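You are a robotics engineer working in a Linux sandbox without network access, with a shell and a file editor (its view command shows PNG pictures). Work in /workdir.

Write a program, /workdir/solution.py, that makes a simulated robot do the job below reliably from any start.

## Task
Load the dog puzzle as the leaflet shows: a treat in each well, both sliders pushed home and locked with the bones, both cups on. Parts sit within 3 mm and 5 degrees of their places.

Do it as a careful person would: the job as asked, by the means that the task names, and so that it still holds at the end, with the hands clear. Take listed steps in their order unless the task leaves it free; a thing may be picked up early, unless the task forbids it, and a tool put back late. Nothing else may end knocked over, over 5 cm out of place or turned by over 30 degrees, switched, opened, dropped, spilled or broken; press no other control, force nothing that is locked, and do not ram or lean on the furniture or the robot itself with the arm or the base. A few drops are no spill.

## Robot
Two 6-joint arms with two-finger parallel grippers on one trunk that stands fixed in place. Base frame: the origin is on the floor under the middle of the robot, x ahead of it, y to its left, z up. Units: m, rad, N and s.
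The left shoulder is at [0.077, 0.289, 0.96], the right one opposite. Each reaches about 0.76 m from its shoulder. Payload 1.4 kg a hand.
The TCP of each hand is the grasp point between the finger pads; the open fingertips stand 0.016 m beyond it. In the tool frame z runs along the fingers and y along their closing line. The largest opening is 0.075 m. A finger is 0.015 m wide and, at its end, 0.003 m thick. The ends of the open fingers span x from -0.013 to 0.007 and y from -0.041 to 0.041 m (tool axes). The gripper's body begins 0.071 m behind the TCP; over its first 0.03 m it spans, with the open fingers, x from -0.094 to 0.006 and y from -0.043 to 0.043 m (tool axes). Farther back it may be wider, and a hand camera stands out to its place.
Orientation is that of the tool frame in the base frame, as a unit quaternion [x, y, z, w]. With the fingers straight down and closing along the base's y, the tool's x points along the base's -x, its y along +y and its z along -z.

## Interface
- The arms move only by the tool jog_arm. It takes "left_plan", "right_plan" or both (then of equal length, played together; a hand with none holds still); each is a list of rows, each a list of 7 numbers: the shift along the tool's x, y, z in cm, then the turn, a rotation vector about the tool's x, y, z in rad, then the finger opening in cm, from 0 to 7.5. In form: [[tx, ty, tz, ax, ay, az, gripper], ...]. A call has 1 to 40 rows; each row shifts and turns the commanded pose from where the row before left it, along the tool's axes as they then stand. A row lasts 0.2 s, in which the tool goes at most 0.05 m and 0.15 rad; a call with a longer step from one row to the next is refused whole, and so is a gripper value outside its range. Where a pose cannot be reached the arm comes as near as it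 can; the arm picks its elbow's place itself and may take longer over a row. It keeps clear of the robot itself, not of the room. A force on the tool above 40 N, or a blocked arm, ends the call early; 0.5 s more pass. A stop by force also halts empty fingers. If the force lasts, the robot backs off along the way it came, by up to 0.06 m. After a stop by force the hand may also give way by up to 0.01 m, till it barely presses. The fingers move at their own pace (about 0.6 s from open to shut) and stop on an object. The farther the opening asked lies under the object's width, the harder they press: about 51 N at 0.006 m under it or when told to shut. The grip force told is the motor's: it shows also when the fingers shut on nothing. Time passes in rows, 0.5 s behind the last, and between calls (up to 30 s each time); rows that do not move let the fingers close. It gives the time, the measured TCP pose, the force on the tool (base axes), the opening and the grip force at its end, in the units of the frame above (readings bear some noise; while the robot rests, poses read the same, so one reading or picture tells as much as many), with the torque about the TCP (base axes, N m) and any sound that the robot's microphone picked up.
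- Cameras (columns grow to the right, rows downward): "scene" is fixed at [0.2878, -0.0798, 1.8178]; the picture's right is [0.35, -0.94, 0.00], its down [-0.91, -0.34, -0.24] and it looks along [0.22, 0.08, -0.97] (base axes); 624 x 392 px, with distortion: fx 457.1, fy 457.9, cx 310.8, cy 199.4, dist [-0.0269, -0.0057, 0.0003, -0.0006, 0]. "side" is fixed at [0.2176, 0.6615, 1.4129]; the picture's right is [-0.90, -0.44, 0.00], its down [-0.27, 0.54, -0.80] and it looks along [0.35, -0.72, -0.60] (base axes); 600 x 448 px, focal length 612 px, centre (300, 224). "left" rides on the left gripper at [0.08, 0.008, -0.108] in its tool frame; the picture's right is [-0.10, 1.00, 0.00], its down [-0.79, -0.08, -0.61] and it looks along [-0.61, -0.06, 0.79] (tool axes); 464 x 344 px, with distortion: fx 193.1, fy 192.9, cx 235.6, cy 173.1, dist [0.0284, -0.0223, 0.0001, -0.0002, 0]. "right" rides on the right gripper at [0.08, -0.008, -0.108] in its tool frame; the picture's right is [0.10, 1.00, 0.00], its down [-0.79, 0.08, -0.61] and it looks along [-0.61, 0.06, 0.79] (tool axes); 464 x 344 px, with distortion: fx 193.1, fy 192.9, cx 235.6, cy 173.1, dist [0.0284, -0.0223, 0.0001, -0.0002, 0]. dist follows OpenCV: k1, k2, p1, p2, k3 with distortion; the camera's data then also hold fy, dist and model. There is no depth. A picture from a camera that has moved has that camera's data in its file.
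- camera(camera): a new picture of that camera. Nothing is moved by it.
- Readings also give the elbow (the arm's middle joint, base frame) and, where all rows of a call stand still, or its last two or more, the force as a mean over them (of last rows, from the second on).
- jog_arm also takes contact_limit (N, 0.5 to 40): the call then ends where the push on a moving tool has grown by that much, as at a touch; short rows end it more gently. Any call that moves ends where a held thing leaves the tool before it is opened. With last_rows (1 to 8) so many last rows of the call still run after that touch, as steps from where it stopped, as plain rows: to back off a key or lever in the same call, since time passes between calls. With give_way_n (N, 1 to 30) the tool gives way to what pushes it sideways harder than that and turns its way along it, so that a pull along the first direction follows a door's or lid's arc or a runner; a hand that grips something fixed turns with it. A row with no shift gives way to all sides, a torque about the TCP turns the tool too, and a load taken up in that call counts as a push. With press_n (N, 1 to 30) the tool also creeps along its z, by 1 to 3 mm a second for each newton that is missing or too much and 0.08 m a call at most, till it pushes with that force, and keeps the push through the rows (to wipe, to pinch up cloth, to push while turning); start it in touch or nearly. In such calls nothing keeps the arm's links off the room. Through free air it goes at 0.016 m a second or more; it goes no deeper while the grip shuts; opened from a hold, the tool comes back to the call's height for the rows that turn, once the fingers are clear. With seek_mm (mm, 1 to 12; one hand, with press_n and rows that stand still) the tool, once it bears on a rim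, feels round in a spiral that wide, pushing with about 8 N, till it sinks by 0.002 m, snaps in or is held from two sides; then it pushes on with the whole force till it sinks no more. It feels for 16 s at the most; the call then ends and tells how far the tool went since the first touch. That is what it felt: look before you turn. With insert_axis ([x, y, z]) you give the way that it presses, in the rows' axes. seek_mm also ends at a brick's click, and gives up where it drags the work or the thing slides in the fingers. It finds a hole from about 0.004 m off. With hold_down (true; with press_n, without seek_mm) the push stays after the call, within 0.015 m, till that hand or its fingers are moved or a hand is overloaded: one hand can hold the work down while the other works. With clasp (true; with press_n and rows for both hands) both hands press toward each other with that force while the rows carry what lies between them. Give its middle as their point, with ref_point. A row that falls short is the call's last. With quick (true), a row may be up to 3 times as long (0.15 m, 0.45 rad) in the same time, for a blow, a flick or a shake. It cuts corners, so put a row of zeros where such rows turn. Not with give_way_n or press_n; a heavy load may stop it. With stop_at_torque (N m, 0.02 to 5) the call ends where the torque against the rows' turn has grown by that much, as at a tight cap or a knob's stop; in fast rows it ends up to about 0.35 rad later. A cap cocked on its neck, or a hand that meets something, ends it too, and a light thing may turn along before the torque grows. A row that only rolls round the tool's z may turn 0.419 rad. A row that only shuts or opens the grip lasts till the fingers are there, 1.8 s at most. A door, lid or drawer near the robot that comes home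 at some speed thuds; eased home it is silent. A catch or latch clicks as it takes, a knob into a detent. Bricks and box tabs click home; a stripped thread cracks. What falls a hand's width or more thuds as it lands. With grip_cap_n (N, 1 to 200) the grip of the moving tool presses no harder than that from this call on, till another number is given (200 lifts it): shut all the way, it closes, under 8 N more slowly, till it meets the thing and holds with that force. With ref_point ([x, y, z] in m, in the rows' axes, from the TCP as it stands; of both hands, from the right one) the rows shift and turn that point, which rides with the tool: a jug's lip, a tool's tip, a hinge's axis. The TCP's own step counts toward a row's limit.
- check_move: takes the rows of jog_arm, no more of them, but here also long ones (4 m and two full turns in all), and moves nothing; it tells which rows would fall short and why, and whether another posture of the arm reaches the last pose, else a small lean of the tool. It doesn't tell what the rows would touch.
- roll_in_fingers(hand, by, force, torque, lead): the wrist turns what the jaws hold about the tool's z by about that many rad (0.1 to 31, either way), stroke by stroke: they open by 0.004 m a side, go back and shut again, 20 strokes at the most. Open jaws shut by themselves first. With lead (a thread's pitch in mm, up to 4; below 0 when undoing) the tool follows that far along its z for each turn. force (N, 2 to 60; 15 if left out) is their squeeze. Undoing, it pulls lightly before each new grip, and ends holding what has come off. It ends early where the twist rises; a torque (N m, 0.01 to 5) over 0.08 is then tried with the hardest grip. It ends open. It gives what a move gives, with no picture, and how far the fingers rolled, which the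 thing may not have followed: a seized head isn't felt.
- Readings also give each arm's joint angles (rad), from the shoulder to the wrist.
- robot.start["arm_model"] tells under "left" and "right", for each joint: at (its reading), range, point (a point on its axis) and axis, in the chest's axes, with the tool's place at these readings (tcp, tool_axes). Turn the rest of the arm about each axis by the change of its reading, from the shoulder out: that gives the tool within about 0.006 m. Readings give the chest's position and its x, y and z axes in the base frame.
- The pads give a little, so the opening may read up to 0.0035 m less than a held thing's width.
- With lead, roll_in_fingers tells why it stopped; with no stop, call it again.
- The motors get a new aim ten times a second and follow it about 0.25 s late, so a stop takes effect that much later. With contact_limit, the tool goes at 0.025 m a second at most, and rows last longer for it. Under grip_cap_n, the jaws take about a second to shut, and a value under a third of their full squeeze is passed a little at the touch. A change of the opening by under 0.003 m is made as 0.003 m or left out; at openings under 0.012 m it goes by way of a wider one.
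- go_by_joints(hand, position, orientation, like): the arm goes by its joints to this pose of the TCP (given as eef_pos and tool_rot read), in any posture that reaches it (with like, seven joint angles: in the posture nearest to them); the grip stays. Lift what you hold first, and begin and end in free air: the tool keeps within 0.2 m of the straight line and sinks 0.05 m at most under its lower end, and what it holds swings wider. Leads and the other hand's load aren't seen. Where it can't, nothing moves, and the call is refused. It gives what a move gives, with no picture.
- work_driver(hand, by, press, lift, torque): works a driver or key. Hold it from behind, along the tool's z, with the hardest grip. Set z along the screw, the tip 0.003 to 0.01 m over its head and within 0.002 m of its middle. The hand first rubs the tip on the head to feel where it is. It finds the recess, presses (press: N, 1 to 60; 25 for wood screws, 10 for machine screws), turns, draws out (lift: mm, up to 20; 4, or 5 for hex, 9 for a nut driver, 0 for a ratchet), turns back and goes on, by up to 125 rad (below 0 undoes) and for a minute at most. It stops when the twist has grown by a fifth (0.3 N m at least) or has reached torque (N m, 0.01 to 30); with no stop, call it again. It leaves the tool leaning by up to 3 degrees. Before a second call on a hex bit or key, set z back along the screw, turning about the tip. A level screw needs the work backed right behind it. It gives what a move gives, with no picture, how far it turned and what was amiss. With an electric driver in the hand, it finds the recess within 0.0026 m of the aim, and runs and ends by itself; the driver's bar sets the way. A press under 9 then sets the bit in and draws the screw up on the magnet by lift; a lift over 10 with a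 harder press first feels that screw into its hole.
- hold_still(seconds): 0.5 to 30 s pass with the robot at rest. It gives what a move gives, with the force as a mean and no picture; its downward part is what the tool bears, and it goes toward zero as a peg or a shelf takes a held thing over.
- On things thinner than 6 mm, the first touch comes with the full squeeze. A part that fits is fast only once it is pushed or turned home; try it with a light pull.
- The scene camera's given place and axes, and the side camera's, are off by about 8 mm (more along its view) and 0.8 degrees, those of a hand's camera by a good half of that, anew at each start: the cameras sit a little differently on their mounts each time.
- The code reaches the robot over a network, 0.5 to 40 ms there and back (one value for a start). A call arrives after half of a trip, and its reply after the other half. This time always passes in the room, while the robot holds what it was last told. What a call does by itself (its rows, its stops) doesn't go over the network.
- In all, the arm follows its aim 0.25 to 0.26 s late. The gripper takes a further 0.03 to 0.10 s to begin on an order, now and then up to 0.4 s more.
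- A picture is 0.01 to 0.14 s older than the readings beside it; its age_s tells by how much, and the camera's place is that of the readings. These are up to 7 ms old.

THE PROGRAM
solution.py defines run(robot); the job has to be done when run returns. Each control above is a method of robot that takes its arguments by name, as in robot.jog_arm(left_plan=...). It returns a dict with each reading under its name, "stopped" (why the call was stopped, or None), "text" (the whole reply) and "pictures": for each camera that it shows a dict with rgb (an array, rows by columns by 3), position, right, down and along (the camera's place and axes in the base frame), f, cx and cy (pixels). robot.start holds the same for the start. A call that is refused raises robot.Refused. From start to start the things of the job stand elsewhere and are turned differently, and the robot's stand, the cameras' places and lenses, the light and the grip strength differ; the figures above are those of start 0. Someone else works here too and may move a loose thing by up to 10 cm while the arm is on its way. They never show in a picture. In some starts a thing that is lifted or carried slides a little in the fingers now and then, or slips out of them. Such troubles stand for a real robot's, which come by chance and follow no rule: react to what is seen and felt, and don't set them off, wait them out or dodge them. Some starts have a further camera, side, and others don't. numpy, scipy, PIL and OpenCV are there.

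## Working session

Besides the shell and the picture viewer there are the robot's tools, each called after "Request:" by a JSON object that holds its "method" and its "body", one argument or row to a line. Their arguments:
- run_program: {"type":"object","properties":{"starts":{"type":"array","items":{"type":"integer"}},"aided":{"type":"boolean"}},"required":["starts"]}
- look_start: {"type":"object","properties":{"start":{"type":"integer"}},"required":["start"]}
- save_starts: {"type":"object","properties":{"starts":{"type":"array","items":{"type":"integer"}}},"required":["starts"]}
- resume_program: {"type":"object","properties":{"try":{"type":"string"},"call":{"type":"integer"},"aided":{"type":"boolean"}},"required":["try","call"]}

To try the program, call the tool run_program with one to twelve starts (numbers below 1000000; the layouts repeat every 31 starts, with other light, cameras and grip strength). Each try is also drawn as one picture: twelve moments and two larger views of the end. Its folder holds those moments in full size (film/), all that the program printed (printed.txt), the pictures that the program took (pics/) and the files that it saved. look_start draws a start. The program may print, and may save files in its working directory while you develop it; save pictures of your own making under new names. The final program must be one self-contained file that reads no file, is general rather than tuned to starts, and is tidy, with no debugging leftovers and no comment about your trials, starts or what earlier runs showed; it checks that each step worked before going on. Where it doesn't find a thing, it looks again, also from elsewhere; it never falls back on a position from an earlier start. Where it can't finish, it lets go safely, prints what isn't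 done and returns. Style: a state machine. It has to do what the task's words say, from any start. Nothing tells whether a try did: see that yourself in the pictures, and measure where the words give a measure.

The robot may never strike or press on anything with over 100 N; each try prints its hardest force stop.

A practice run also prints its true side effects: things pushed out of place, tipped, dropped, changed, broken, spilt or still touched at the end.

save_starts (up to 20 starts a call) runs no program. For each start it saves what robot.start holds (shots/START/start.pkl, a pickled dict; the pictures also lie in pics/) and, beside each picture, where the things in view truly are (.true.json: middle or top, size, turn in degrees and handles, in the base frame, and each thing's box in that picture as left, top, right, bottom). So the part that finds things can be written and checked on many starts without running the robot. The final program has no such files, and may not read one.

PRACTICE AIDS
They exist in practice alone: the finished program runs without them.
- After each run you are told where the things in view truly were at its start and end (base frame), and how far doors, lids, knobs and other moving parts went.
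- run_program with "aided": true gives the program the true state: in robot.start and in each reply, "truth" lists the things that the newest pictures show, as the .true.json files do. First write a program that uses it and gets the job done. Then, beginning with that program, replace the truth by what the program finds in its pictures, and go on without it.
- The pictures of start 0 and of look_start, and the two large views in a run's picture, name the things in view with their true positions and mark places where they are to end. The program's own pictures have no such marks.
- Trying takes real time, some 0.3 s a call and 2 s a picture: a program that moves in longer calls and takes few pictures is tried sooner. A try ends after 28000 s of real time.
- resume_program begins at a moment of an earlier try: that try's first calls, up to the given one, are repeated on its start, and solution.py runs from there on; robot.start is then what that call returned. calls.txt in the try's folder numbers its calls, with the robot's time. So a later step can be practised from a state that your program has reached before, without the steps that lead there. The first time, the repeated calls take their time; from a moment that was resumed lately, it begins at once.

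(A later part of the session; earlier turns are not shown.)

```bash
cd /workdir; cat src/00*.py src/10*.py src/20*.py
```

```text
from collections import Counter
from dataclasses import dataclass, field
from enum import Enum, auto

import cv2
import numpy as np
from numpy.linalg import inv, norm
from scipy.spatial import ConvexHull
from scipy.spatial.transform import Rotation

MM = 0.001
DEG = np.pi / 180
UP = np.array([0.0, 0.0, 1.0])
TABLE_Z = 0.740


# ---------------------------------------------------------------- geometry

def rot(vector):
    return cv2.Rodrigues(np.array(vector, float))[0]


def rotvec(matrix):
    return Rotation.from_matrix(matrix).as_rotvec()


def about(axis, angle):
    """Rotations about the x, y or z axis (0, 1, 2), one for each angle."""
    out = np.zeros(np.shape(angle) + (3, 3))
    a, b = (axis + 1) % 3, (axis + 2) % 3
    out[..., axis, axis] = 1
    out[..., a, a] = out[..., b, b] = np.cos(angle)
    out[..., b, a], out[..., a, b] = np.sin(angle), -np.sin(angle)
    return out


def pose(matrix=np.eye(3), place=(0, 0, 0)):
    out = np.zeros(np.shape(matrix)[:-2] + (4, 4))
    out[..., :3, :3], out[..., :3, 3], out[..., 3, 3] = matrix, place, 1
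    return out


def shift(*place):
    return pose(place=np.ravel(place))


def flat(x, y, z, yaw=0.0):
    return pose(rot([0, 0, yaw]), (x, y, z))


def from_twist(twist):
    """A pose from (rotation vector, shift)."""
    return pose(rot(twist[:3]), twist[3:])


def to_twist(frame):
    return np.r_[rotvec(frame[:3, :3]), frame[:3, 3]]


def raised(frame, height):
    return shift(0, 0, height) @ frame


def between(start, end, share):
    turn = rotvec(end[:3, :3] @ start[:3, :3].T)
    return pose(rot(share * turn) @ start[:3, :3], start[:3, 3] + share * (end - start)[:3, 3])


def apart(a, b):
    """The distance and the angle between two poses."""
    return norm((a - b)[:3, 3]), norm(rotvec(a[:3, :3].T @ b[:3, :3]))


def carry(frame, points):
    return np.asarray(points) @ frame[:3, :3].T + frame[:3, 3]


def squared(matrix):
    """The rotation nearest to a rounded matrix."""
    u, _, v = np.linalg.svd(matrix)
    return u @ v


def unit(vectors):
    return vectors / np.maximum(norm(vectors, axis=-1, keepdims=True), 1e-12)


def yaw_of(frame):
    return np.arctan2(frame[1, 0], frame[0, 0])


def tilt_of(frame):
    return np.arccos(np.clip(frame[2, 2], -1, 1))


def wrap(angle, period=2 * np.pi):
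    return (angle + period / 2) % period - period / 2


def ramp(value, low, high):
    return np.clip((value - low) / (high - low), 0, 1)


def box_distance(points, half, corner=0.0):
    """Signed distance in the plane from a centred rectangle with round corners."""
    q = np.abs(points[..., :2]) - half + corner
    return norm(np.maximum(q, 0), axis=-1) + np.minimum(q.max(-1), 0) - corner


def prism_distance(beside, above):
    """Signed distance from an upright prism, given those from its walls and from its top."""
    return np.hypot(np.maximum(beside, 0), np.maximum(above, 0)) + np.minimum(np.maximum(beside, above), 0)


def inside_hull(planes, points, margin=0.0):
    return (points @ planes[:, :-1].T + planes[:, -1]).max(-1) < margin


def hides(planes, eye, points, margin=0.0):
    """Whether a convex body, given by its planes, lies between the eye and each point."""
    at_eye = planes[:, :3] @ eye + planes[:, 3] - margin
    rate = (points - eye) @ planes[:, :3].T
    cut = -at_eye / np.where(np.abs(rate) < 1e-12, 1e-12, rate)
    enter = np.where(rate < 0, cut, 0).max(1)
    leave = np.where(rate >= 0, cut, 1).min(1)
    return np.maximum(enter, 0) < np.minimum(leave, 1)


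# ---------------------------------------------------------------- shapes (written in mm)

def arc(radius, z, x=0.0, y=0.0, count=32, start=0.0, end=2 * np.pi, stretch=1.0):
    """Points along a level arc, each followed by its outward direction."""
    turn = start + (np.arange(count) + 0.5) / count * (end - start)
    points = np.c_[x + radius * np.cos(turn), y + stretch * radius * np.sin(turn), np.full(count, z)]
    return np.c_[points * MM, unit(np.c_[np.cos(turn), np.sin(turn) / stretch, np.zeros(count)])]


def line(a, b, z, count):
    """Points along a level line, each followed by the direction to the line's right."""
    share = (np.arange(count)[:, None] + 1) / (count + 1)
    points = np.c_[np.multiply(a, 1 - share) + np.multiply(b, share), np.full(count, z)]
    return np.c_[points * MM, np.tile(unit(np.array([b[1] - a[1], a[0] - b[0], 0.0])), (count, 1))]


def mirrored(rows, axes="x"):
    for axis in axes:
        signs = np.ones(rows.shape[1])
        signs[["xy".index(axis), 3 + "xy".index(axis)]] = -1
        rows = np.vstack([rows, rows * signs])
    return rows


def turned(*profile, x=0.0, y=0.0, count=32):
    """The corners of a round body with the given (radius, height) profile."""
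    return np.vstack([arc(radius, z, x, y, count)[:, :3] for radius, z in profile])


def block(xs, ys, zs):
    return np.array([[x, y, z] for x in xs for y in ys for z in zs]) * MM


def planes_of(corners):
    return np.unique(ConvexHull(corners).equations.round(6), axis=0)


def chroma(rgb):
    """Red against green, yellow against blue, and the brightness."""
    light = rgb.mean(-1)
    red, green, blue = np.moveaxis(rgb, -1, 0)
    return (red - green) / (light + 20), ((red + green) / 2 - blue) / (light + 20), light


def like_board(rgb):
    a, b, _ = chroma(rgb)
    return ramp(-a, 0.08, 0.18) * ramp(-b, -0.18, -0.05)


def like_wood(rgb):
    a, b, _ = chroma(rgb)
    return ramp(a, 0.07, 0.12) * ramp(2.6 * a - b, -0.05, 0.05)


def like_metal(rgb):
    a, b, _ = chroma(rgb)
    return ramp(-np.abs(a), -0.16, -0.1) * ramp(-np.abs(b), -0.32, -0.22)


def like_cup(rgb):
    a, b, _ = chroma(rgb)
    return ramp(-a, -0.06, 0.04) * ramp(b, 0.18, 0.32)


def like_slider(rgb):
    a, b, light = chroma(rgb)
    return np.maximum(ramp(a * (light + 20), 35, 60), ramp(a, 0.45, 0.65)) * ramp(b, 0.2, 0.35)


def like_treat(rgb):
    a, b, light = chroma(rgb)
    shade = 1 - 0.7 * ramp(-light, -45, -15)
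    return ramp(a, 0.04 * shade, 0.14 * shade) * ramp(b, -0.05, 0.08 * shade)


def like_bone(rgb):
    a, b, light = chroma(rgb)
    return ramp(-np.abs(a - 0.02), -0.2, -0.11) * ramp(-np.abs(b - 0.08), -0.36, -0.24) * ramp(light, 35, 70)


class Kind:
    """A kind of part. Its frame stands on its foot, z up, x along its length."""

    def __init__(self, name, like, pieces, face, rims, use_silhouette, period, colour_weight):
        self.name, self.like, self.pieces = name, like, pieces
        self.face = face                        # the level outline by which it is searched for
        self.rims = np.vstack([face, *rims])    # all level edges that show from above
        self.use_silhouette = use_silhouette
        self.period = period                    # the turn after which it looks the same; 0: round
        self.colour_weight = colour_weight
        self.planes = [planes_of(piece) for piece in pieces]
        self.corners = np.vstack(pieces)
        self.height = self.corners[:, 2].max()
        self.radius = norm(self.corners[:, :2], axis=1).max()


QUARTERS = [(1, 1), (1, -1), (-1, 1), (-1, -1)]

TREAT = Kind("treat", like_treat, [turned((11.5, 0), (11.5, 9.5), (7, 12))],
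             arc(11.4, 9.6, count=48), [], True, 0, 0.0)
SLIDER = Kind("slider", like_slider,
              [np.vstack([turned((5, 0), (5, 5.5), x=20.55 * i, y=16.75 * j, count=12) for i, j in QUARTERS]),
               turned((8.3, 5.5), (8.3, 26))],
              mirrored(np.vstack([line((25.55, 0), (25.55, 16.75), 5.5, 12), line((20.55, 21.75), (0, 21.75), 5.5, 14),
                                  arc(5, 5.5, 20.55, 16.75, 4, 0, np.pi / 2)]), "xy"),
              [arc(8.25, 26)], True, np.pi, 0.5)
BONE = Kind("bone", like_bone,
            [turned((8, 0), (10, 2.3), (10, 30)), block((-16, 16), (-7, 7), (30, 42))]
            + [turned((6.5, 30), (6.5, 42), x=16 * i, y=5.5 * j, count=16) for i, j in QUARTERS],
            mirrored(np.vstack([line((9.5, 7), (0, 7), 42, 6), arc(6.5, 42, 16, 5.5, 16, -0.8, 2.7)]), "xy"),
            [], True, np.pi, 0.15)
CUP = Kind("cup", like_cup,
           [turned((25, 0), (26.2, 1.5), (26.2, 15), (23.3, 23.7), (9.1, 31), count=48), turned((9.2, 31), (9.2, 44.9))],
           arc(23.3, 23.7, count=64), [arc(9.2, 44.9)], True, 0, 0.7)
KINDS = [CUP, SLIDER, BONE, TREAT]

# The board's frame lies in the middle of its top, x along its length, the channels towards +y.
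BOARD_HALF = np.array([150.1, 95.3]) * MM
BOARD_HEIGHT = 34 * MM
CHANNEL_Y, CHANNEL_FLOOR = 46.0, -10.0
ENTRY_X, LIP_X, END_X = 26.2, 84.9, 138.3
ENTRY_HALF, LIP_HALF = 22.65, 17.75
HOLE_X, HOLE_RADIUS, HOLE_FLOOR = 73.5, 10.25, -25.0
WELL_X, WELL_RADIUS, WELL_FLOOR = 112.0, 16.7, -25.0
SEAT_X, SEAT_Y, SEAT_RADIUS, SEAT_FLOOR = 87.9, -48.2, 27.0, -6.2
CUP_WELL_RADIUS, CUP_WELL_FLOOR = 17.8, -14.0
TRAY_HALF = np.array([115.0, 125.0]) * MM
TRAY_FLOOR, TRAY_RIM = 4 * MM, 12 * MM
OUTER, RECESS, PAINT = range(3)


def board_edges():
    """Rows of: point, direction to the darker or outer side, sort of edge."""
    low, high = CHANNEL_Y - ENTRY_HALF, CHANNEL_Y + ENTRY_HALF
    near, far = CHANNEL_Y - LIP_HALF, CHANNEL_Y + LIP_HALF
    inward = np.array([1, 1, 1, -1, -1, -1])
    sorts = {
        OUTER: [line((133.2, 95.3), (0, 95.3), 0, 30), line((0, -95.3), (133.2, -95.3), 0, 30),
                line((150.1, -78.4), (150.1, 78.4), 0, 36), arc(16.9, 0, 133.2, 78.4, 5, 0, np.pi / 2),
                arc(16.9, 0, 133.2, -78.4, 5, -np.pi / 2, 0)],
        RECESS: [line((ENTRY_X, high), (LIP_X, high), 0, 20), line((LIP_X, low), (ENTRY_X, low), 0, 20),
                 line((LIP_X, far), (END_X, far), 0, 20), line((END_X, near), (LIP_X, near), 0, 20),
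                 line((ENTRY_X, low), (ENTRY_X, high), 0, 16), line((END_X, far), (END_X, near), 0, 13),
                 arc(HOLE_RADIUS, CHANNEL_FLOOR, HOLE_X, CHANNEL_Y, 24) * inward,
                 arc(WELL_RADIUS, CHANNEL_FLOOR, WELL_X, CHANNEL_Y, 32) * inward,
                 arc(SEAT_RADIUS, 0, SEAT_X, SEAT_Y, 60) * inward,
                 arc(CUP_WELL_RADIUS, SEAT_FLOOR, SEAT_X, SEAT_Y, 36) * inward],
        PAINT: [arc(11.3, 0, 0, -42.95, 14, -np.pi / 2, np.pi / 2, stretch=0.81),
                arc(4.5, 0, 5.5, -21.95, 14, stretch=1.33), arc(4.5, 0, 14.6, -30.85, 14, stretch=1.33)]}
    return mirrored(np.vstack([np.c_[rows, np.full(len(rows), sort)] for sort in sorts for rows in sorts[sort]]))


BOARD_EDGES = board_edges()


def recesses(points):
    """The board's recesses from the shallowest on, each as its signed distance in the plane and its floor."""
    folded = np.stack([np.abs(points[..., 0]), points[..., 1]], -1) / MM
    entry, lips = (box_distance(folded - ((ENTRY_X + end) / 2, CHANNEL_Y), np.array([(end - ENTRY_X) / 2, half]))
                   for end, half in ((LIP_X, ENTRY_HALF), (END_X, LIP_HALF)))
    seat, hole, well = (norm(folded - middle, axis=-1)
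                        for middle in ((SEAT_X, SEAT_Y), (HOLE_X, CHANNEL_Y), (WELL_X, CHANNEL_Y)))
    rows = [(seat - SEAT_RADIUS, SEAT_FLOOR), (np.minimum(entry, lips), CHANNEL_FLOOR),
            (seat - CUP_WELL_RADIUS, CUP_WELL_FLOOR), (np.minimum(hole - HOLE_RADIUS, well - WELL_RADIUS), WELL_FLOOR)]
    return [(distance * MM, floor * MM) for distance, floor in rows]


def board_height(points, radius=0.0):
    """The height at which a disc would rest at each place."""
    height = np.where(box_distance(points, BOARD_HALF, 17 * MM) > radius, -BOARD_HEIGHT, 0.0)
    for distance, floor in recesses(points):
        height = np.where(distance < -radius, floor, height)
    return height


def board_distance(points):
    beside, z = box_distance(points, BOARD_HALF, 17 * MM), points[..., 2]
    nearest = np.inf
    for distance, floor in recesses(points)[::-1]:
        nearest = np.minimum(nearest, prism_distance(beside, z - floor))
        beside = np.maximum(beside, -distance)
    return np.minimum(nearest, prism_distance(beside, z))


def board_hides(eye, points):
    hidden = np.zeros(len(points), bool)
    for level in np.array([0, SEAT_FLOOR, CHANNEL_FLOOR]) * MM:
        crossing = points + (eye - points) * (level - points[:, 2:]) / (eye[2] - points[:, 2:])
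        hidden |= (points[:, 2] < level - 1 * MM) & (board_height(crossing, 0.7 * MM) >= level)
    return hidden


# The hand, in the tool's frame.
WIDE_OPEN = 75 * MM
PAD = np.array([-2.5, 0, 9.5]) * MM          # the middle of the fingertips
DOWNWARD = np.diag([-1.0, 1.0, -1.0])


def hand_pieces(opening):
    """Convex bodies that cover the fingers and the gripper at this opening."""
    gap = opening / MM / 2
    sections = [block((-8, 5), (gap, gap + 3.2), (16,)), block((-24, 4), (gap, gap + 8.5), (-6,)),
                block((-46, 4), (gap, gap + 20), (-31,)), block((-62, 4), (gap, gap + 33), (-58,))]
    finger = [np.vstack(pair) for pair in zip(sections, sections[1:])]
    rack = block((-72, 6), (-gap - 33, gap + 33), (-58, -71))
    body = block((-94, 8), (-62, 62), (-71, -110))
    return finger + [piece * (1, -1, 1) for piece in finger] + [rack, body]


def hand_points(opening):
    """Points on the fingers, the gripper and its camera."""
    rod = block((0, 78), (-14, 14), (-108, -124))
    camera = block((-13, 13), (-22, 22), (1, -25)) @ about(1, -37.7 * DEG).T + np.array([80, 0, -108]) * MM
    points = []
    for corners in [*hand_pieces(opening), rod, camera]:
        lattice = np.stack(np.meshgrid(*[np.linspace(0, 1, 4)] * 3), -1).reshape(-1, 1, 3)
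        lattice = lattice[(lattice % 1 == 0).any(-1).ravel()]
        points.append(np.prod(1 - np.abs(lattice - block(*[(0, 1)] * 3) / MM), -1) @ corners)
    return np.vstack(points)


def finger_outline(opening):
    """The fingertips' outline as the hand's camera sees it: points, tangents, outward directions."""
    corners = np.array([[-36.2, 1.05, -20.6], [-8.4, 0.55, 15.4], [4.2, 0.55, 15.4],
                        [4.2, 3.3, 15.4], [1.7, 9.1, -6.6], [1.7, 19.0, -30.6]]) * MM
    rows = []
    for k, (count, away) in enumerate([(14, (0, -1, 0)), (4, (0, -1, 0)), (2, UP), (10, (0, 1, 0)), (14, (0, 1, 0))]):
        for point in np.linspace(corners[k], corners[k + 1], count + 2)[1:-1]:
            rows.append([point + (0, opening / 2, 0), unit(corners[k + 1] - corners[k]), away])
    rows = np.array(rows)
    return np.concatenate([rows, rows * (1, -1, 1)]).transpose(1, 0, 2)cat: 'src/00*.py': No such file or directory
```

```bash
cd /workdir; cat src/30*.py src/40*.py
```

```text
# ---------------------------------------------------------------- pictures

class Picture:
    """One picture with its lens. Poses called `seen` are given in the camera's frame."""

    def __init__(self, data):
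        self.data = data
        self.rgb = cv2.GaussianBlur(np.asarray(data["rgb"], np.float32), (0, 0), 0.6)
        self.size = np.array(self.rgb.shape[1::-1])
        self.focal = np.array([data["f"], data.get("fy", data["f"])])
        self.centre = np.array([data["cx"], data["cy"]])
        self.dist = np.array(data.get("dist", np.zeros(5)), float)
        axes = np.c_[data["right"], data["down"], data["along"]]
        self.told = pose(squared(axes), data["position"])
        self.camera = self.told
        self.blockers = []          # the gripper's pieces, as planes
        self.board = None           # the board's pose, where it may hide things

    def project(self, points):
        xy = points[..., :2] / np.maximum(points[..., 2:], 0.005)
        x, y = xy[..., 0], xy[..., 1]
        k1, k2, p1, p2, k3 = self.dist
        r2 = np.minimum(x * x + y * y, 2.6)
        radial = 1 + r2 * (k1 + r2 * (k2 + r2 * k3))
        bent = np.stack([x * radial + 2 * p1 * x * y + p2 * (r2 + 2 * x * x),
                         y * radial + 2 * p2 * x * y + p1 * (r2 + 2 * y * y)], -1)
        return bent * self.focal + self.centre

    def sample(self, pixels, image=None):
        pixels = np.asarray(pixels, np.float32)
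        return cv2.remap(self.rgb if image is None else image, pixels[..., 0], pixels[..., 1],
                         cv2.INTER_CUBIC, borderMode=cv2.BORDER_REPLICATE)

    def shows(self, points, others=()):
        """Which points (camera frame) lie in the picture, behind neither the gripper nor other bodies."""
        pixels = self.project(points)
        good = (points[:, 2] > 0.03) & (pixels > 3).all(1) & (pixels < self.size - 4).all(1)
        for planes in [*self.blockers, *others]:
            good[good] = ~hides(planes, np.zeros(3), points[good], 1.0 * MM)
        if self.board is not None:
            local = inv(self.board) @ self.camera
            good[good] = ~board_hides(local[:3, 3], carry(local, points[good]))
        return good

    def from_above(self, middle, half, z, cell):
        """The picture laid on the level plane at height z: colours, what is valid, and the places."""
        xs, ys = (np.arange(-round(h / cell), round(h / cell) + 1) * cell + m for m, h in zip(middle, half))
        places = np.stack(np.meshgrid(xs, ys, [z]), -1)[:, :, 0]
        points = carry(inv(self.camera), places)
        coarse = points[::3, ::3]
        valid = self.shows(coarse.reshape(-1, 3)).reshape(coarse.shape[:2])
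        valid = cv2.erode(valid.astype(np.uint8), np.ones((2, 2))).repeat(3, 0).repeat(3, 1)
        return self.sample(self.project(points)), valid[:len(ys), :len(xs)] > 0, places

    def clarity(self, pixels, normals):
        """How plainly the picture has edges across these normals: near 1 on a real outline, near 0 on a pattern."""
        steps = np.stack([normals, -normals, normals[:, ::-1] * (1, -1), normals[:, ::-1] * (-1, 1)], 1)
        level = np.log(np.maximum(self.sample(pixels[:, None] + steps), 0) + 15)
        across, along = (((level[:, k] - level[:, k + 1]) ** 2).sum(-1) for k in (0, 2))
        return float(np.mean((across - along) / (across + along + 0.12 ** 2)))

    def find_edges(self, pixels, normals, reach, judge):
        """Look along each normal for the best edge; give its place and whether there is one.

        judge(inner, outer, step) rates the colours on the two sides of each possible edge.
        """
        along = np.arange(-reach - 2, reach + 2.01, 0.5)
        colours = self.sample(pixels[:, None] + normals[:, None] * along[:, None])
        step = colours[:, 5:-3] - colours[:, 3:-5]
        strength, fitness = judge(colours[:, :-8], colours[:, 8:], step)
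        peak = np.zeros(strength.shape, bool)
        peak[:, 1:-1] = (strength[:, 1:-1] >= strength[:, 2:]) & (strength[:, 1:-1] > strength[:, :-2])
        along = along[4:-4]
        score = np.sqrt(np.maximum(strength, 0)) * fitness * peak * np.exp(-0.7 * (along / reach) ** 2)
        rows, best = np.arange(len(pixels)), np.clip(score.argmax(1), 1, len(along) - 2)
        before, at, after = (strength[rows, best + k] for k in (-1, 0, 1))
        offset = along[best] + 0.25 * np.clip((before - after) / np.minimum(before - 2 * at + after, -1e-6), -1, 1)
        return pixels + normals * offset[:, None], (score[rows, best] > 0.5) & (at > 2.5)


@dataclass
class Fit:
    seen: np.ndarray
    agree: int = 0              # edge points that lie on the model
    share: float = 0.0          # their share of the points that should show
    clarity: float = 0.0
    anchor: np.ndarray = None   # the frame in which the information is given
    information: np.ndarray = None


def fit_edges(picture, seen, outline, reaches, sigma, anchor=None, prior=None):
    """Move a model till its outline lies on the picture's edges.

    outline(seen) gives model points, their normals in the picture and a judge for find_edges.
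    The pose stays near `prior` by `sigma` (3 turns, 3 shifts) in the frame `anchor`.
    """
    prior = seen if prior is None else prior
    anchor = prior if anchor is None else anchor
    base = inv(anchor) @ prior
    twist = to_twist(inv(anchor) @ seen @ inv(base))
    stiffness = np.diag(1 / np.square(sigma))
    for reach in reaches:
        points, all_normals, judge = outline(seen)
        if len(points) < 8:
            return Fit(seen)
        edges, found = picture.find_edges(picture.project(carry(seen, points)), all_normals, reach, judge)
        local, edges, normals = carry(base, points[found]), edges[found], all_normals[found]
        for _ in range(4):
            arms = local @ rot(twist[:3]).T
            placed = carry(anchor, arms + twist[3:])
            pixels = picture.project(placed)
            miss = ((pixels - edges) * normals).sum(1)
            slope = np.stack([((picture.project(placed + 1e-6 * axis) - pixels) * normals).sum(1)
                              for axis in anchor[:3, :3].T], 1) / 1e-6
            jacobian = np.c_[np.cross(arms, slope), slope]
            weight = 1 / (1 + (miss / (0.4 * reach)) ** 2) ** 2 / (0.4 * reach) ** 2
            information = jacobian.T @ (jacobian * weight[:, None])
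            change = -np.linalg.solve(information + stiffness, jacobian.T @ (weight * miss) + stiffness @ twist)
            twist = np.r_[rotvec(rot(change[:3]) @ rot(twist[:3])), twist[3:] + change[3:]]
        seen = anchor @ from_twist(twist) @ base
    agree = int((np.abs(miss) < 0.8).sum())
    clarity = picture.clarity(picture.project(carry(seen, points)), all_normals)
    return Fit(seen, agree, agree / len(points), clarity, anchor, information)


def outward(picture, seen, points, tangents, away):
    """Normals in the picture of model edges, pointing to the side of `away`."""
    pixels = picture.project(carry(seen, points))
    run = picture.project(carry(seen, points + 1e-4 * tangents)) - pixels
    normals = unit(np.c_[run[:, 1], -run[:, 0]])
    side = ((picture.project(carry(seen, points + 1e-4 * away)) - pixels) * normals).sum(1)
    return normals * np.where(side < 0, -1, 1)[:, None]


def silhouette(picture, seen, pieces, others=(), spacing=1.5):
    """Model points on the outer outline of a body of convex pieces, with their normals."""
    hulls = []
    for piece in pieces:
        pixels = picture.project(carry(seen, piece))
        order = cv2.convexHull(pixels.astype(np.float32), returnPoints=False).ravel()
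        order = np.r_[order, order[0]]
        sides = np.diff(pixels[order], axis=0)
        normals = unit(np.c_[sides[:, 1], -sides[:, 0]])
        lines = np.c_[normals, -(normals * pixels[order[:-1]]).sum(1)]
        length = np.r_[0, np.cumsum(norm(sides, axis=1))]
        at = np.linspace(0, length[-1], int(np.clip(length[-1] / spacing, 4, 400)), endpoint=False)
        side = np.searchsorted(length, at, "right") - 1
        share = ((at - length[side]) / (length[side + 1] - length[side]))[:, None]
        hulls.append((piece[order[side]] * (1 - share) + piece[order[side + 1]] * share, normals[side], lines))
    kept = []
    for points, normals, own in hulls:
        beyond = picture.project(carry(seen, points)) + normals
        free = picture.shows(carry(seen, points), others)
        for _, _, lines in hulls:
            if lines is not own:
                free &= ~inside_hull(lines, beyond, 0.3)
        kept.append(np.c_[points, normals][free])
    kept = np.vstack(kept)
    return kept[:, :3], kept[:, 3:]


# ---------------------------------------------------------------- finding the board, the fingers and the parts

def bodies(kind, seen):
    """The planes of a part's pieces in the camera's frame."""
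    return [planes @ inv(seen) for planes in kind.planes]


def fit_board(picture, seen, reaches, sigma, others=(), anchor=None, prior=None):
    def outline(seen):
        points, away, sort = BOARD_EDGES[:, :3], BOARD_EDGES[:, 3:6], BOARD_EDGES[:, 6]
        eye = inv(seen)[:3, 3]
        keep = picture.shows(carry(seen, points), others) & ~board_hides(eye, points)
        points, away, sort = points[keep], away[keep], sort[keep, None]
        skyline = (sort == OUTER) & (((eye - points) * away).sum(1, keepdims=True) < 0)

        def judge(inner, outer, step):
            before, after = like_board(inner), like_board(outer)
            teal = step[..., 0] - step[..., 1:].mean(-1)
            fitness = np.where(sort == PAINT, after * (inner[..., 0] > 1.3 * outer[..., 0]),
                               before * np.where(skyline, 1 - after, after))
            return np.where(skyline, teal, -step.mean(-1)), fitness

        return points, outward(picture, seen, points, np.cross(away, UP), away), judge

    return fit_edges(picture, seen, outline, reaches, sigma, anchor, prior)


def fit_fingers(picture, seen, opening):
    points, tangents, away = finger_outline(opening)

    def judge(inner, outer, step):
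        a, b, light = chroma(inner)
        dark_grey = ramp(-np.hypot(a, b), -0.32, -0.17) * ramp(-light, -120, -80)
        return norm(step, axis=-1), dark_grey * ramp(norm(outer - inner, axis=-1), 8, 25)

    def outline(seen):
        return points, outward(picture, seen, points, tangents, away), judge

    return fit_edges(picture, seen, outline, (14, 10, 7, 5, 3, 2), [0.4 * DEG] * 3 + [5 * MM] * 3)


def on_outline(picture, seen, pieces, points):
    """Which of a body's points lie on its outer outline."""
    pixels = picture.project(carry(seen, points))
    within = np.zeros(len(points), bool)
    for piece in pieces:
        within |= inside_hull(ConvexHull(picture.project(carry(seen, piece))).equations, pixels, -1.2)
    return ~within


def fit_part(picture, kind, seen, reaches, sigma, anchor=None, prior=None, others=()):
    def outline(seen):
        eye = inv(seen)[:3, 3]
        points, away = kind.rims[:, :3], kind.rims[:, 3:]
        keep = picture.shows(carry(seen, points), others) & (eye[2] > points[:, 2])
        for planes in kind.planes:
            keep &= ~hides(planes, eye, points + 0.6 * MM * (away + UP))
        keep &= ~on_outline(picture, seen, kind.pieces, points)
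        points, away = points[keep], away[keep]
        outer_points, outer_normals = silhouette(picture, seen, kind.pieces, others)
        normals = np.vstack([outward(picture, seen, points, np.cross(away, UP), away), outer_normals])
        within = np.arange(len(normals))[:, None] < len(points)

        def judge(inner, outer, step):
            beyond = kind.like(outer)
            return norm(step, axis=-1), kind.like(inner) * np.where(within, 0.4 + 0.6 * beyond, 1 - 0.6 * beyond)

        return np.vstack([points, outer_points]), normals, judge

    return fit_edges(picture, seen, outline, reaches, sigma, anchor, prior)


def match_face(picture, kind, middle, half, floor, cell):
    """Rate every place round `middle` for an upright part. Gives the scores, the best yaws and the places."""
    rgb, valid, places = picture.from_above(middle, half, floor + kind.face[0, 2], cell)
    level = np.log(np.maximum(rgb, 0) + 25)
    gx, gy = (cv2.Sobel(level, cv2.CV_32F, *order) / 8 for order in ((1, 0), (0, 1)))
    energy = (gx * gx + gy * gy).sum(-1) + (18 * cell) ** 2 + 0.012 ** 2
    directions = [(gx * gx - gy * gy).sum(-1) / energy * valid, 2 * (gx * gy).sum(-1) / energy * valid]
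    colour = (kind.like(rgb) * valid).astype(np.float32)
    radius = int(kind.radius / cell + 6 * MM / cell) + 1
    grid = np.stack(np.meshgrid(*[np.arange(-radius, radius + 1)] * 2), -1)
    scores = []
    yaws = np.arange(0, kind.period, 10 * DEG) if kind.period else np.zeros(1)
    for yaw in yaws:
        points, away = (kind.face[:, k:k + 3] @ rot([0, 0, yaw]).T for k in (0, 3))
        offsets = grid[:, :, None] - points[:, :2] / cell
        near = np.prod(np.maximum(1 - np.abs(offsets), 0), -1) / len(points)
        angle = 2 * np.arctan2(away[:, 1], away[:, 0])
        edge = sum(cv2.filter2D(image, -1, (near @ wave(angle)).astype(np.float32))
                   for image, wave in zip(directions, (np.cos, np.sin)))
        nearest = norm(offsets, axis=-1).argmin(-1)
        beyond = ((grid * cell - points[nearest, :2]) * away[nearest, :2]).sum(-1)
        inner, outer = (cv2.filter2D(colour, -1, (zone / zone.sum()).astype(np.float32))
                        for zone in (beyond < -1.5 * MM, (beyond > 2 * MM) & (beyond < 6 * MM)))
        scores.append(ramp(inner, 0.2, 0.6) * ((1 - kind.colour_weight) * edge + kind.colour_weight * (inner - outer)))
    return np.max(scores, 0), yaws[np.argmax(scores, 0)], places


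def peaks(scores, yaws, places, floor, least, spacing):
    """The best matches as (score, pose), no two nearer than `spacing`."""
    scores, found = scores.copy(), []
    while scores.max() > least and len(found) < 8:
        best = np.unravel_index(scores.argmax(), scores.shape)
        found.append((float(scores[best]), flat(*places[best][:2], floor, yaws[best])))
        scores[norm(places - places[best], axis=-1) < spacing] = 0
    return found


def match_rectangle(mask, valid, places, half, cell):
    """The pose of the rectangle that a mask fills best, and how well."""
    image = ((2 * mask - 1) * valid).astype(np.float32)
    radius = int(norm(half) / cell) + 6
    grid = np.stack(np.meshgrid(*[np.arange(-radius, radius + 1) * cell] * 2), -1)

    def rate(yaw):
        beyond = box_distance(grid @ rot([0, 0, yaw])[:2, :2], half, 15 * MM)
        inner, outer = (beyond < 0) & (beyond > -0.04), (beyond > 0) & (beyond < 0.012)
        scores = cv2.filter2D(image, -1, (0.7 * inner / inner.sum() - 0.3 * outer / outer.sum()).astype(np.float32))
        best = np.unravel_index(scores.argmax(), scores.shape)
        return float(scores[best]), yaw, tuple(places[best])

    _, yaw, _ = max(map(rate, np.arange(0, np.pi, 6 * DEG)))
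    score, yaw, place = max(map(rate, yaw + np.arange(-4, 5) * DEG))
    return score, flat(*place, yaw)


def search_board(picture, middle, half, reaches, sigma, others=()):
    """Find the board anywhere in a region, whichever way round it lies."""
    rgb, valid, places = picture.from_above(middle, half, TABLE_Z + BOARD_HEIGHT, 4 * MM)
    _, rough = match_rectangle(like_board(rgb), valid, places, BOARD_HALF, 4 * MM)
    guesses = [inv(picture.camera) @ rough @ flat(0, 0, 0, turn) for turn in (0, np.pi)]
    return max((fit_board(picture, seen, reaches, sigma, others, seen) for seen in guesses),
               key=lambda fit: fit.agree)
```

```bash
cd /workdir; cat src/50*.py src/60*.py
```

```text
# ---------------------------------------------------------------- the arms
# The joints, in order: turn, shoulder, elbow, wrist pitch, wrist sway, roll.

SHOULDER_OUT, UPPER_ARM, FOREARM, FOREARM_BEND, WRIST_LINK = 0.020, 0.2640, 0.2522, 0.2401, 0.0740
WRIST_TO_TCP = np.array([0.0440, 0.0, 0.1663])
JOINT_LOW = np.array([-1.8, -1.535, 0.35, -1.535, -1.535, -2.059])
JOINT_HIGH = np.array([1.8, 2.059, 3.05, 1.535, 1.535, 2.059])

# How a real arm differs from its readings: what to expect of each term, and how sure that is.
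OFFSET, WANDER, SAG, PLAY, STAND, MOUNT = range(6)
ERROR_MEAN = np.array([[0] * 6, [0] * 6, [0, 23, 44, 14, 17, 0], [2.9, 1.2, 0.8, 0.8, 1.5, 1.3], [0] * 6, [0] * 6]) / 1e3
ERROR_SIGMA = np.array([[25, 30, 30, 50, 30, 30], [1.5, 1.5, 2, 2.5, 2.5, 2.5], [0, 12, 20, 15, 15, 0], [0.8] * 6,
                        [15, 15, 3, 8, 8, 8], [8, 8, 8, 4, 4, 4]]) / 1e3


def forward(joints):
    turn, shoulder, elbow, pitch, sway, roll = np.moveaxis(joints, -1, 0)
    links = [(UPPER_ARM, shoulder), (FOREARM, shoulder + elbow - FOREARM_BEND), (WRIST_LINK, shoulder + elbow + pitch)]
    out = SHOULDER_OUT + sum(length * np.sin(angle) for length, angle in links)
    up = sum(length * np.cos(angle) for length, angle in links)
    matrix = about(2, turn) @ about(1, shoulder + elbow + pitch) @ about(0, sway) @ about(2, roll)
    return pose(matrix, np.stack([out * np.cos(turn), out * np.sin(turn), up], -1) + matrix @ WRIST_TO_TCP)


def inverse(frame):
    """The joints for a tool pose; beyond its reach the arm is stretched out."""
    x, y, z = np.moveaxis(frame[..., :3, 3] - frame[..., :3, :3] @ WRIST_TO_TCP, -1, 0)
    turn = np.arctan2(y, x)
    m = about(2, -turn) @ frame[..., :3, :3]
    hand = np.arctan2(m[..., 0, 2], m[..., 2, 2]) % (2 * np.pi)
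    out, up = np.hypot(x, y) - SHOULDER_OUT - WRIST_LINK * np.sin(hand), z - WRIST_LINK * np.cos(hand)
    bend = np.arccos(np.clip((out ** 2 + up ** 2 - UPPER_ARM ** 2 - FOREARM ** 2) / (2 * UPPER_ARM * FOREARM), -1, 1))
    shoulder = np.arctan2(out, up) - np.arctan2(FOREARM * np.sin(bend), UPPER_ARM + FOREARM * np.cos(bend))
    elbow = bend + FOREARM_BEND
    return np.stack([turn, shoulder, elbow, hand - shoulder - elbow, np.arcsin(np.clip(-m[..., 1, 2], -1, 1)),
                     np.arctan2(m[..., 1, 0], m[..., 1, 1])], -1)


def joint_room(joints):
    return np.minimum(joints - JOINT_LOW, JOINT_HIGH - joints).min(-1)


def joint_loads(joints):
    """The arm's own weight on each joint, up to a factor."""
    _, shoulder, elbow, pitch, sway, roll = np.moveaxis(joints, -1, 0)
    hand = shoulder + elbow + pitch
    lever = about(0, sway) @ about(2, roll) @ np.array([0.022, 0, 0.1]) + (0, 0, WRIST_LINK)
    upper, fore = UPPER_ARM * np.sin(shoulder), FOREARM * np.sin(shoulder + elbow - FOREARM_BEND)
    last = lever[..., 0] * np.cos(hand) + lever[..., 2] * np.sin(hand)
    return np.stack([0 * hand, 2.5 * upper + 1.5 * fore + 0.5 * last, 1.5 * fore + 0.5 * last, 5 * last,
                     -5 * lever[..., 1] * np.cos(hand), 0 * hand], -1)


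class Belief:
    """A Kalman filter for what no reading tells: the errors of both arms, and the board's place."""

    def __init__(self):
        self.mean = np.r_[ERROR_MEAN.ravel(), ERROR_MEAN.ravel(), 0, 0, 0]
        self.cov = np.diag(np.r_[ERROR_SIGMA.ravel(), ERROR_SIGMA.ravel(), 1, 1, 1] ** 2)
        self.of_arm = dict(zip(("left", "right"), np.arange(72).reshape(2, 6, 6)))
        self.of_board = np.arange(72, 75)

    def board(self, state=None):
        x, y, yaw = (self.mean if state is None else state)[self.of_board]
        return flat(x, y, TABLE_Z + BOARD_HEIGHT, yaw)

    def fade(self, index, kept, sigma):
        """Keep only a share of what is known about some terms."""
        self.mean[index] *= kept
        self.cov[index] *= kept
        self.cov[:, index] *= kept
        self.loosen(index, np.sqrt(1 - kept ** 2) * np.asarray(sigma))

    def loosen(self, index, sigma):
        self.cov[index, index] += np.square(sigma)

    def put_board(self, frame):
        self.fade(self.of_board, 0, (0.012, 0.012, 2 * DEG))
        self.mean[self.of_board] = *frame[:2, 3], yaw_of(frame)

    def update(self, predict, fit, noise, gate=np.inf):
        """Take in a fitted pose unless it is too surprising; predict(state) gives the pose to expect."""
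        def miss(state):
            return to_twist(inv(fit.anchor) @ fit.seen @ inv(predict(state)) @ fit.anchor)

        state = self.mean
        for _ in range(2):
            now = miss(state)
            slope = np.stack([now - miss(state + step) for step in 1e-6 * np.eye(len(state))], 1) / 1e-6
            spread = slope @ self.cov @ slope.T + noise
            news = now + slope @ (state - self.mean)
            gain = self.cov @ slope.T @ inv(spread)
            state = self.mean + gain @ news
        if news @ inv(spread) @ news > gate:
            return False
        self.mean, self.cov = state, self.cov - gain @ spread @ gain.T
        return True


class Trouble(Exception):
    """A move ended early."""


class Lag:
    """How far a joint rests short of its aim: a droop, and a friction against the way it came. Learnt on the way."""

    def __init__(self):
        self.terms = np.r_[np.zeros(6), 2.5, 7, 5, 5.5, 4, 4.5] / 1e3
        self.cov = np.diag(np.square(np.r_[1.5, 4, 4, 3, 2, 2, 1.2, 3, 3, 2, 2, 2] / 1e3))

    def of(self, heading):
        return self.terms[:6] + heading * self.terms[6:]

    def learn(self, joints, heading, lag):
        steps = inv(forward(joints)) @ forward(joints + 1e-5 * np.eye(6))
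        to_joints = inv(np.stack([to_twist(step) for step in steps], 1) / 1e-5)
        noise = to_joints @ np.diag(np.square([0.002] * 3 + [0.6 * MM] * 3)) @ to_joints.T
        noise += np.diag(np.where(heading == 0, 1, 0.002) ** 2)
        slope = np.c_[np.eye(6), np.diag(heading)]
        self.cov += np.diag(np.r_[np.full(6, 0.0004), np.full(6, 0.0001)] ** 2)
        gain = self.cov @ slope.T @ inv(slope @ self.cov @ slope.T + noise)
        self.terms += gain @ (lag - self.of(heading))
        self.cov -= gain @ slope @ self.cov


def eased(corners, pace):
    """Joints at even steps along a list of joints; the last steps grow ever shorter."""
    frames = forward(corners)
    lengths = [distance + 0.3 * angle + 1e-9 for distance, angle in map(apart, frames[:-1], frames[1:])]
    along = np.r_[0, np.cumsum(np.maximum(lengths, 0.25 * np.abs(np.diff(corners, axis=0)).max(1)))]
    stops, step = [along[-1]], 0.8 * MM
    while stops[0] > 0:
        stops.insert(0, max(stops[0] - min(step, pace), 0))
        step *= 1.8
    return np.stack([np.interp(stops, along, column) for column in corners.T], 1)


class Arm:
    """One arm. Its methods take and give true poses of the tool, as well as the belief knows them."""

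    def __init__(self, robot, side, belief):
        self.robot, self.side, self.belief, self.index = robot, side, belief, belief.of_arm[side]
        self.mirror = -1 if side == "left" else 1
        points = robot.start["arm_model"][side]["point"]
        self.base = shift(np.add(robot.start["chest position"], (*points[0][:2], points[1][2])))
        self.reply = robot.start
        self.joints = self.joints_read()
        self.aim, self.aim_known = self.joints, False
        self.slack = np.zeros(6)                # where each joint lies in its play, from -1 to 1
        self.lag = Lag()
        self.opening = WIDE_OPEN
        self.mount = inv(self.base @ forward(self.joints)) @ Picture(robot.start["pictures"][side]).told

    def read(self, name):
        return self.reply[f"{self.side}_{name}"]

    def joints_read(self):
        turn, shoulder, _, elbow, pitch, sway, roll = self.read("joint angles")
        return np.array([self.mirror * turn, shoulder, elbow, pitch, self.mirror * (sway - np.pi / 2), self.mirror * roll])

    def errors(self, state=None):
        return (self.belief.mean if state is None else state)[self.index]

    def pose(self, state=None, joints=None):
        errors, joints = self.errors(state), self.joints if joints is None else joints
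        true = joints + errors[OFFSET] + errors[WANDER] + errors[SAG] * joint_loads(joints) + errors[PLAY] * self.slack
        return self.base @ from_twist(errors[STAND]) @ forward(true)

    def lens(self, state=None):
        """The hand's camera in the tool's frame."""
        return self.mount @ from_twist(self.errors(state)[MOUNT])

    def joints_for(self, frames):
        errors = self.errors()
        true = inverse(inv(self.base @ from_twist(errors[STAND])) @ frames)
        joints = unloaded = true - errors[OFFSET] - errors[WANDER] - errors[PLAY] * self.slack
        for _ in range(3):
            joints = unloaded - errors[SAG] * joint_loads(joints)
        return joints

    def reaches(self, frames, room=0.05):
        return joint_room(self.joints_for(frames)) > room

    def take(self, reply):
        self.reply, before = reply, self.joints
        self.joints = self.joints_read()
        step = self.joints - before
        self.belief.fade(self.index[WANDER], np.exp(-norm(step) / 0.3 - 0.05), ERROR_SIGMA[WANDER])
        self.slack = np.clip(self.slack - step / ERROR_MEAN[PLAY], -1, 1)

    def jog(self, rows, **options):
        """Play rows of (turn, shift) with the present opening. Tells why they ended early, if they did."""
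        plan = [[*map(float, np.r_[100 * row[3:], row[:3]]), round(100 * self.opening, 2)] for row in rows]
        self.take(self.robot.jog_arm(**{f"{self.side}_plan": plan}, **options))
        early = self.reply["stopped"] or next((key for key in self.reply if "out of reach" in key), None)
        if early or "press_n" in options:
            self.aim, self.aim_known = self.joints + self.lag.of(0), False
        return early

    def follow(self, path, pace=0.04, free=True):
        """Move through a list of joints, leading each joint by its lag and its play."""
        aims, last, lead, heading = [self.aim], self.joints, self.aim - self.joints, np.zeros(6)
        for joints in path:
            moves = np.abs(joints - last) > 0.0008
            heading, last = np.where(moves, np.sign(joints - last), heading), np.where(moves, joints, last)
            play = np.abs(self.errors()[PLAY]) * (heading + self.slack)
            lead = np.where(moves, self.lag.of(heading) + play, lead)
            aims.append(np.clip(last + lead, JOINT_LOW + 0.003, JOINT_HIGH - 0.003))
        frames = forward(eased(np.array(aims), pace))
        rows = [to_twist(step) for step in inv(frames[:-1]) @ frames[1:]]
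        self.aim = aims[-1]
        for first in range(0, len(rows), 40):
            early = self.jog(rows[first:first + 40])
            if early:
                raise Trouble(early)
        if len(path) > 2:
            self.slack = np.where(heading != 0, -heading, self.slack)
        if free and self.aim_known:
            self.lag.learn(self.joints, heading, self.aim - self.joints)

    def line(self, start, end):
        distance, angle = apart(start, end)
        count = int(max(distance / 0.012, angle / 0.1)) + 1
        return [self.joints_for(between(start, end, (k + 1) / count)) for k in range(count)]

    def move(self, *goals, pace=0.015, free=True):
        """Go through poses in straight lines."""
        corners = [self.pose(), *goals]
        self.follow([joints for ends in zip(corners, corners[1:]) for joints in self.line(*ends)], pace, free)

    def go_by_joints(self, joints):
        """Go through free air to a pose that is given whole, after which the aim is known again."""
        goal = self.base @ forward(joints)
        turn, shoulder, elbow, pitch, sway, roll = map(float, joints)
        self.take(self.robot.go_by_joints(
            hand=self.side, position=goal[:3, 3].tolist(), orientation=Rotation.from_matrix(goal[:3, :3]).as_quat().tolist(),
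            like=[self.mirror * turn, shoulder, 0.0, elbow, pitch, np.pi / 2 + self.mirror * sway, self.mirror * roll]))
        self.aim, self.aim_known = joints, not self.reply["stopped"]

    def grip(self, opening, force=None):
        self.opening = float(np.clip(opening, 0, WIDE_OPEN))
        self.jog([np.zeros(6)], **({"grip_cap_n": force} if force else {}))

    def look(self):
        picture = Picture(self.robot.camera(camera=self.side)["pictures"][self.side])
        picture.camera = self.pose() @ self.lens()
        picture.blockers = [planes_of(piece) @ self.lens() for piece in hand_pieces(self.read("opening"))]
        return picture


# ---------------------------------------------------------------- what lies where

REGION_MIDDLE, REGION_HALF = np.array([0.54, 0.04]), np.array([0.36, 0.58])
CLUTTER_CELL = 5 * MM
HOME_X = END_X - 25.5


@dataclass(eq=False)
class Thing:
    kind: Kind
    pose: np.ndarray
    score: float = 1.0


@dataclass(eq=False)
class Slot:
    """A part's place. Poses are in the board's frame, and heights are those of the part's foot."""
    name: str
    kind: Kind
    entry: np.ndarray           # where the part is set down
    home: np.ndarray            # where it is to end
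    rim: float                  # where it would first bear if it missed
    part: np.ndarray = None     # where it was last seen, once it is in
    done: bool = False


def board_slots():
    """All places, in the leaflet's order."""
    rows = [("treat in channel well", TREAT, WELL_X, WELL_X, CHANNEL_Y, WELL_FLOOR, CHANNEL_FLOOR),
            ("treat in cup well", TREAT, SEAT_X, SEAT_X, SEAT_Y, CUP_WELL_FLOOR, SEAT_FLOOR),
            ("slider", SLIDER, (ENTRY_X + LIP_X) / 2, HOME_X, CHANNEL_Y, CHANNEL_FLOOR, 0),
            ("bone", BONE, HOLE_X, HOLE_X, CHANNEL_Y, HOLE_FLOOR, CHANNEL_FLOOR),
            ("cup", CUP, SEAT_X, SEAT_X, SEAT_Y, SEAT_FLOOR, 0)]
    return [Slot(f"{end} {name}", kind, *(flat(sign * x * MM, y * MM, z * MM) for x in (entry_x, home_x)), rim * MM)
            for name, kind, entry_x, home_x, y, z, rim in rows for sign, end in ((-1, "left"), (1, "right"))]


class World:
    def __init__(self, belief):
        self.belief = belief
        self.slots = board_slots()
        self.loose = []
        self.tray = None
        self.clutter = np.zeros((2, 2), np.float32)

    def things(self, skip=None):
        board = self.belief.board()
        placed = [Thing(slot.kind, board @ slot.part) for slot in self.slots if slot.part is not None and slot is not skip]
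        return placed + [thing for thing in self.loose if thing is not skip]

    def blockers(self, picture, skip=None):
        return [planes for thing in self.things(skip) if thing.pose[2, 3] + thing.kind.height > TABLE_Z + 25 * MM
                for planes in bodies(thing.kind, inv(picture.camera) @ thing.pose)]

    def floor_at(self, place):
        board = self.belief.board()
        local = carry(inv(board), place)
        if box_distance(local, BOARD_HALF) < 0:
            channel, seat = recess_distances(local)
            return board[2, 3] + MM * (CHANNEL_FLOOR if channel < -8 * MM else SEAT_FLOOR if seat < -8 * MM else 0)
        on_tray = self.tray is not None and box_distance(carry(inv(self.tray), place), TRAY_HALF) < 0
        return TABLE_Z + TRAY_FLOOR * on_tray

    def ceiling(self):
        """A height above the board and all parts."""
        tops = [carry(thing.pose, thing.kind.corners)[:, 2].max() for thing in self.things()]
        return max(tops + [TABLE_Z + TRAY_FLOOR + CUP.height]) + 14 * MM

    def clearance(self, points, skip=None):
        """The distance of each point from the board, the tray's rim and the parts."""
        gap = board_distance(carry(inv(self.belief.board()), points))
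        if self.tray is not None:
            beside = np.abs(box_distance(carry(inv(self.tray), points), TRAY_HALF, 15 * MM) + 3 * MM) - 3 * MM
            gap = np.minimum(gap, prism_distance(beside, points[..., 2] - TABLE_Z - TRAY_RIM))
        for thing in self.things(skip):
            near = norm(points - thing.pose[:3, 3], axis=-1) < 0.07
            local = carry(inv(thing.pose), points[near])
            for planes in thing.kind.planes:
                gap[near] = np.minimum(gap[near], (local @ planes[:, :3].T + planes[:, 3]).max(-1))
        return gap

    def clutter_height(self, points):
        cells = np.round((points[..., :2] - REGION_MIDDLE + REGION_HALF) / CLUTTER_CELL).astype(int)
        cells = np.clip(cells, 0, np.array(self.clutter.shape[::-1]) - 1)
        return self.clutter[cells[..., 1], cells[..., 0]]

    def map_table(self, picture):
        """Find the tray, and take all else that is large and not the table's wood for a heap to keep off."""
        rgb, valid, places = picture.from_above(REGION_MIDDLE, REGION_HALF, TABLE_Z + 5 * MM, CLUTTER_CELL)
        from_board = box_distance(carry(inv(self.belief.board()), places), BOARD_HALF)
        bare = like_wood(rgb) > 0.5
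        score, tray = match_rectangle(np.maximum(like_metal(rgb), 0.5 * ~bare) * (from_board > 0), valid, places,
                                      TRAY_HALF, CLUTTER_CELL)
        if score > 0.5:
            self.tray = tray
        known = from_board < 0.025
        if self.tray is not None:
            known |= box_distance(carry(inv(self.tray), places), TRAY_HALF) < 0.01
        mask = (valid & ~bare & ~known).astype(np.uint8)
        for operation, size in ((cv2.MORPH_CLOSE, 3), (cv2.MORPH_OPEN, 14)):
            mask = cv2.morphologyEx(mask, operation, cv2.getStructuringElement(cv2.MORPH_ELLIPSE, (size, size)))
        self.clutter = np.minimum(2 * CLUTTER_CELL * cv2.distanceTransform(mask, cv2.DIST_L2, 5), 0.27)

    def candidates(self, picture, middle, half, cell):
        """What looks like an upright part beside the board, without those that overlap a likelier one."""
        floor, board = TABLE_Z + TRAY_FLOOR / 2, self.belief.board()
        found = [Thing(kind, place, score) for kind in KINDS
                 for score, place in peaks(*match_face(picture, kind, middle, half, floor, cell), floor, 0.5, 1.6 * kind.radius)
                 if box_distance(carry(inv(board), place[:3, 3]), BOARD_HALF) > 5 * MM
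                 and self.clutter_height(place[:3, 3]) < 0.03]
        kept = []
        for thing in sorted(found, key=lambda thing: 0.35 * (thing.kind is TREAT) - thing.score):
            if all(apart(thing.pose, other.pose)[0] > 0.8 * (thing.kind.radius + other.kind.radius) for other in kept):
                thing.pose[2, 3] = self.floor_at(thing.pose[:3, 3])
                kept.append(thing)
        return kept

    def track(self, picture, thing, reaches=(6, 4, 3, 2)):
        """Fit a standing part anew in a hand's picture. Tells whether it is there."""
        seen = inv(picture.camera) @ thing.pose
        sigma = [0.1 * DEG, 0.1 * DEG, 10 * DEG if thing.kind.period else 1e-4, 6 * MM, 6 * MM, 0.02 * MM]
        fit = fit_part(picture, thing.kind, seen, reaches, sigma, others=self.blockers(picture, thing))
        if fit.share < 0.45 or fit.agree < 14:
            return False
        thing.pose, thing.score = picture.camera @ fit.seen, max(thing.score, 0.8)
        return True

    def scan(self, picture, middle, half):
        """Put right what is known of the loose parts round a place. Gives those that the picture shows."""
        def in_plain_view(thing):
            face = carry(inv(picture.camera) @ thing.pose, thing.kind.face[:, :3])
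            return ((np.abs(thing.pose[:2, 3] - middle) < half - thing.kind.radius).all()
                    and picture.shows(face, self.blockers(picture, thing)).mean() > 0.85)

        before = self.loose
        self.loose = self.candidates(picture, middle, (half, half), 1.25 * MM)
        self.loose = found = [thing for thing in self.loose if self.track(picture, thing)]
        unseen = [old for old in before if all(apart(old.pose, new.pose)[0] > 0.022 for new in found)]
        self.loose = found + unseen
        self.loose = found + [old for old in unseen if not in_plain_view(old)]
        return found
```

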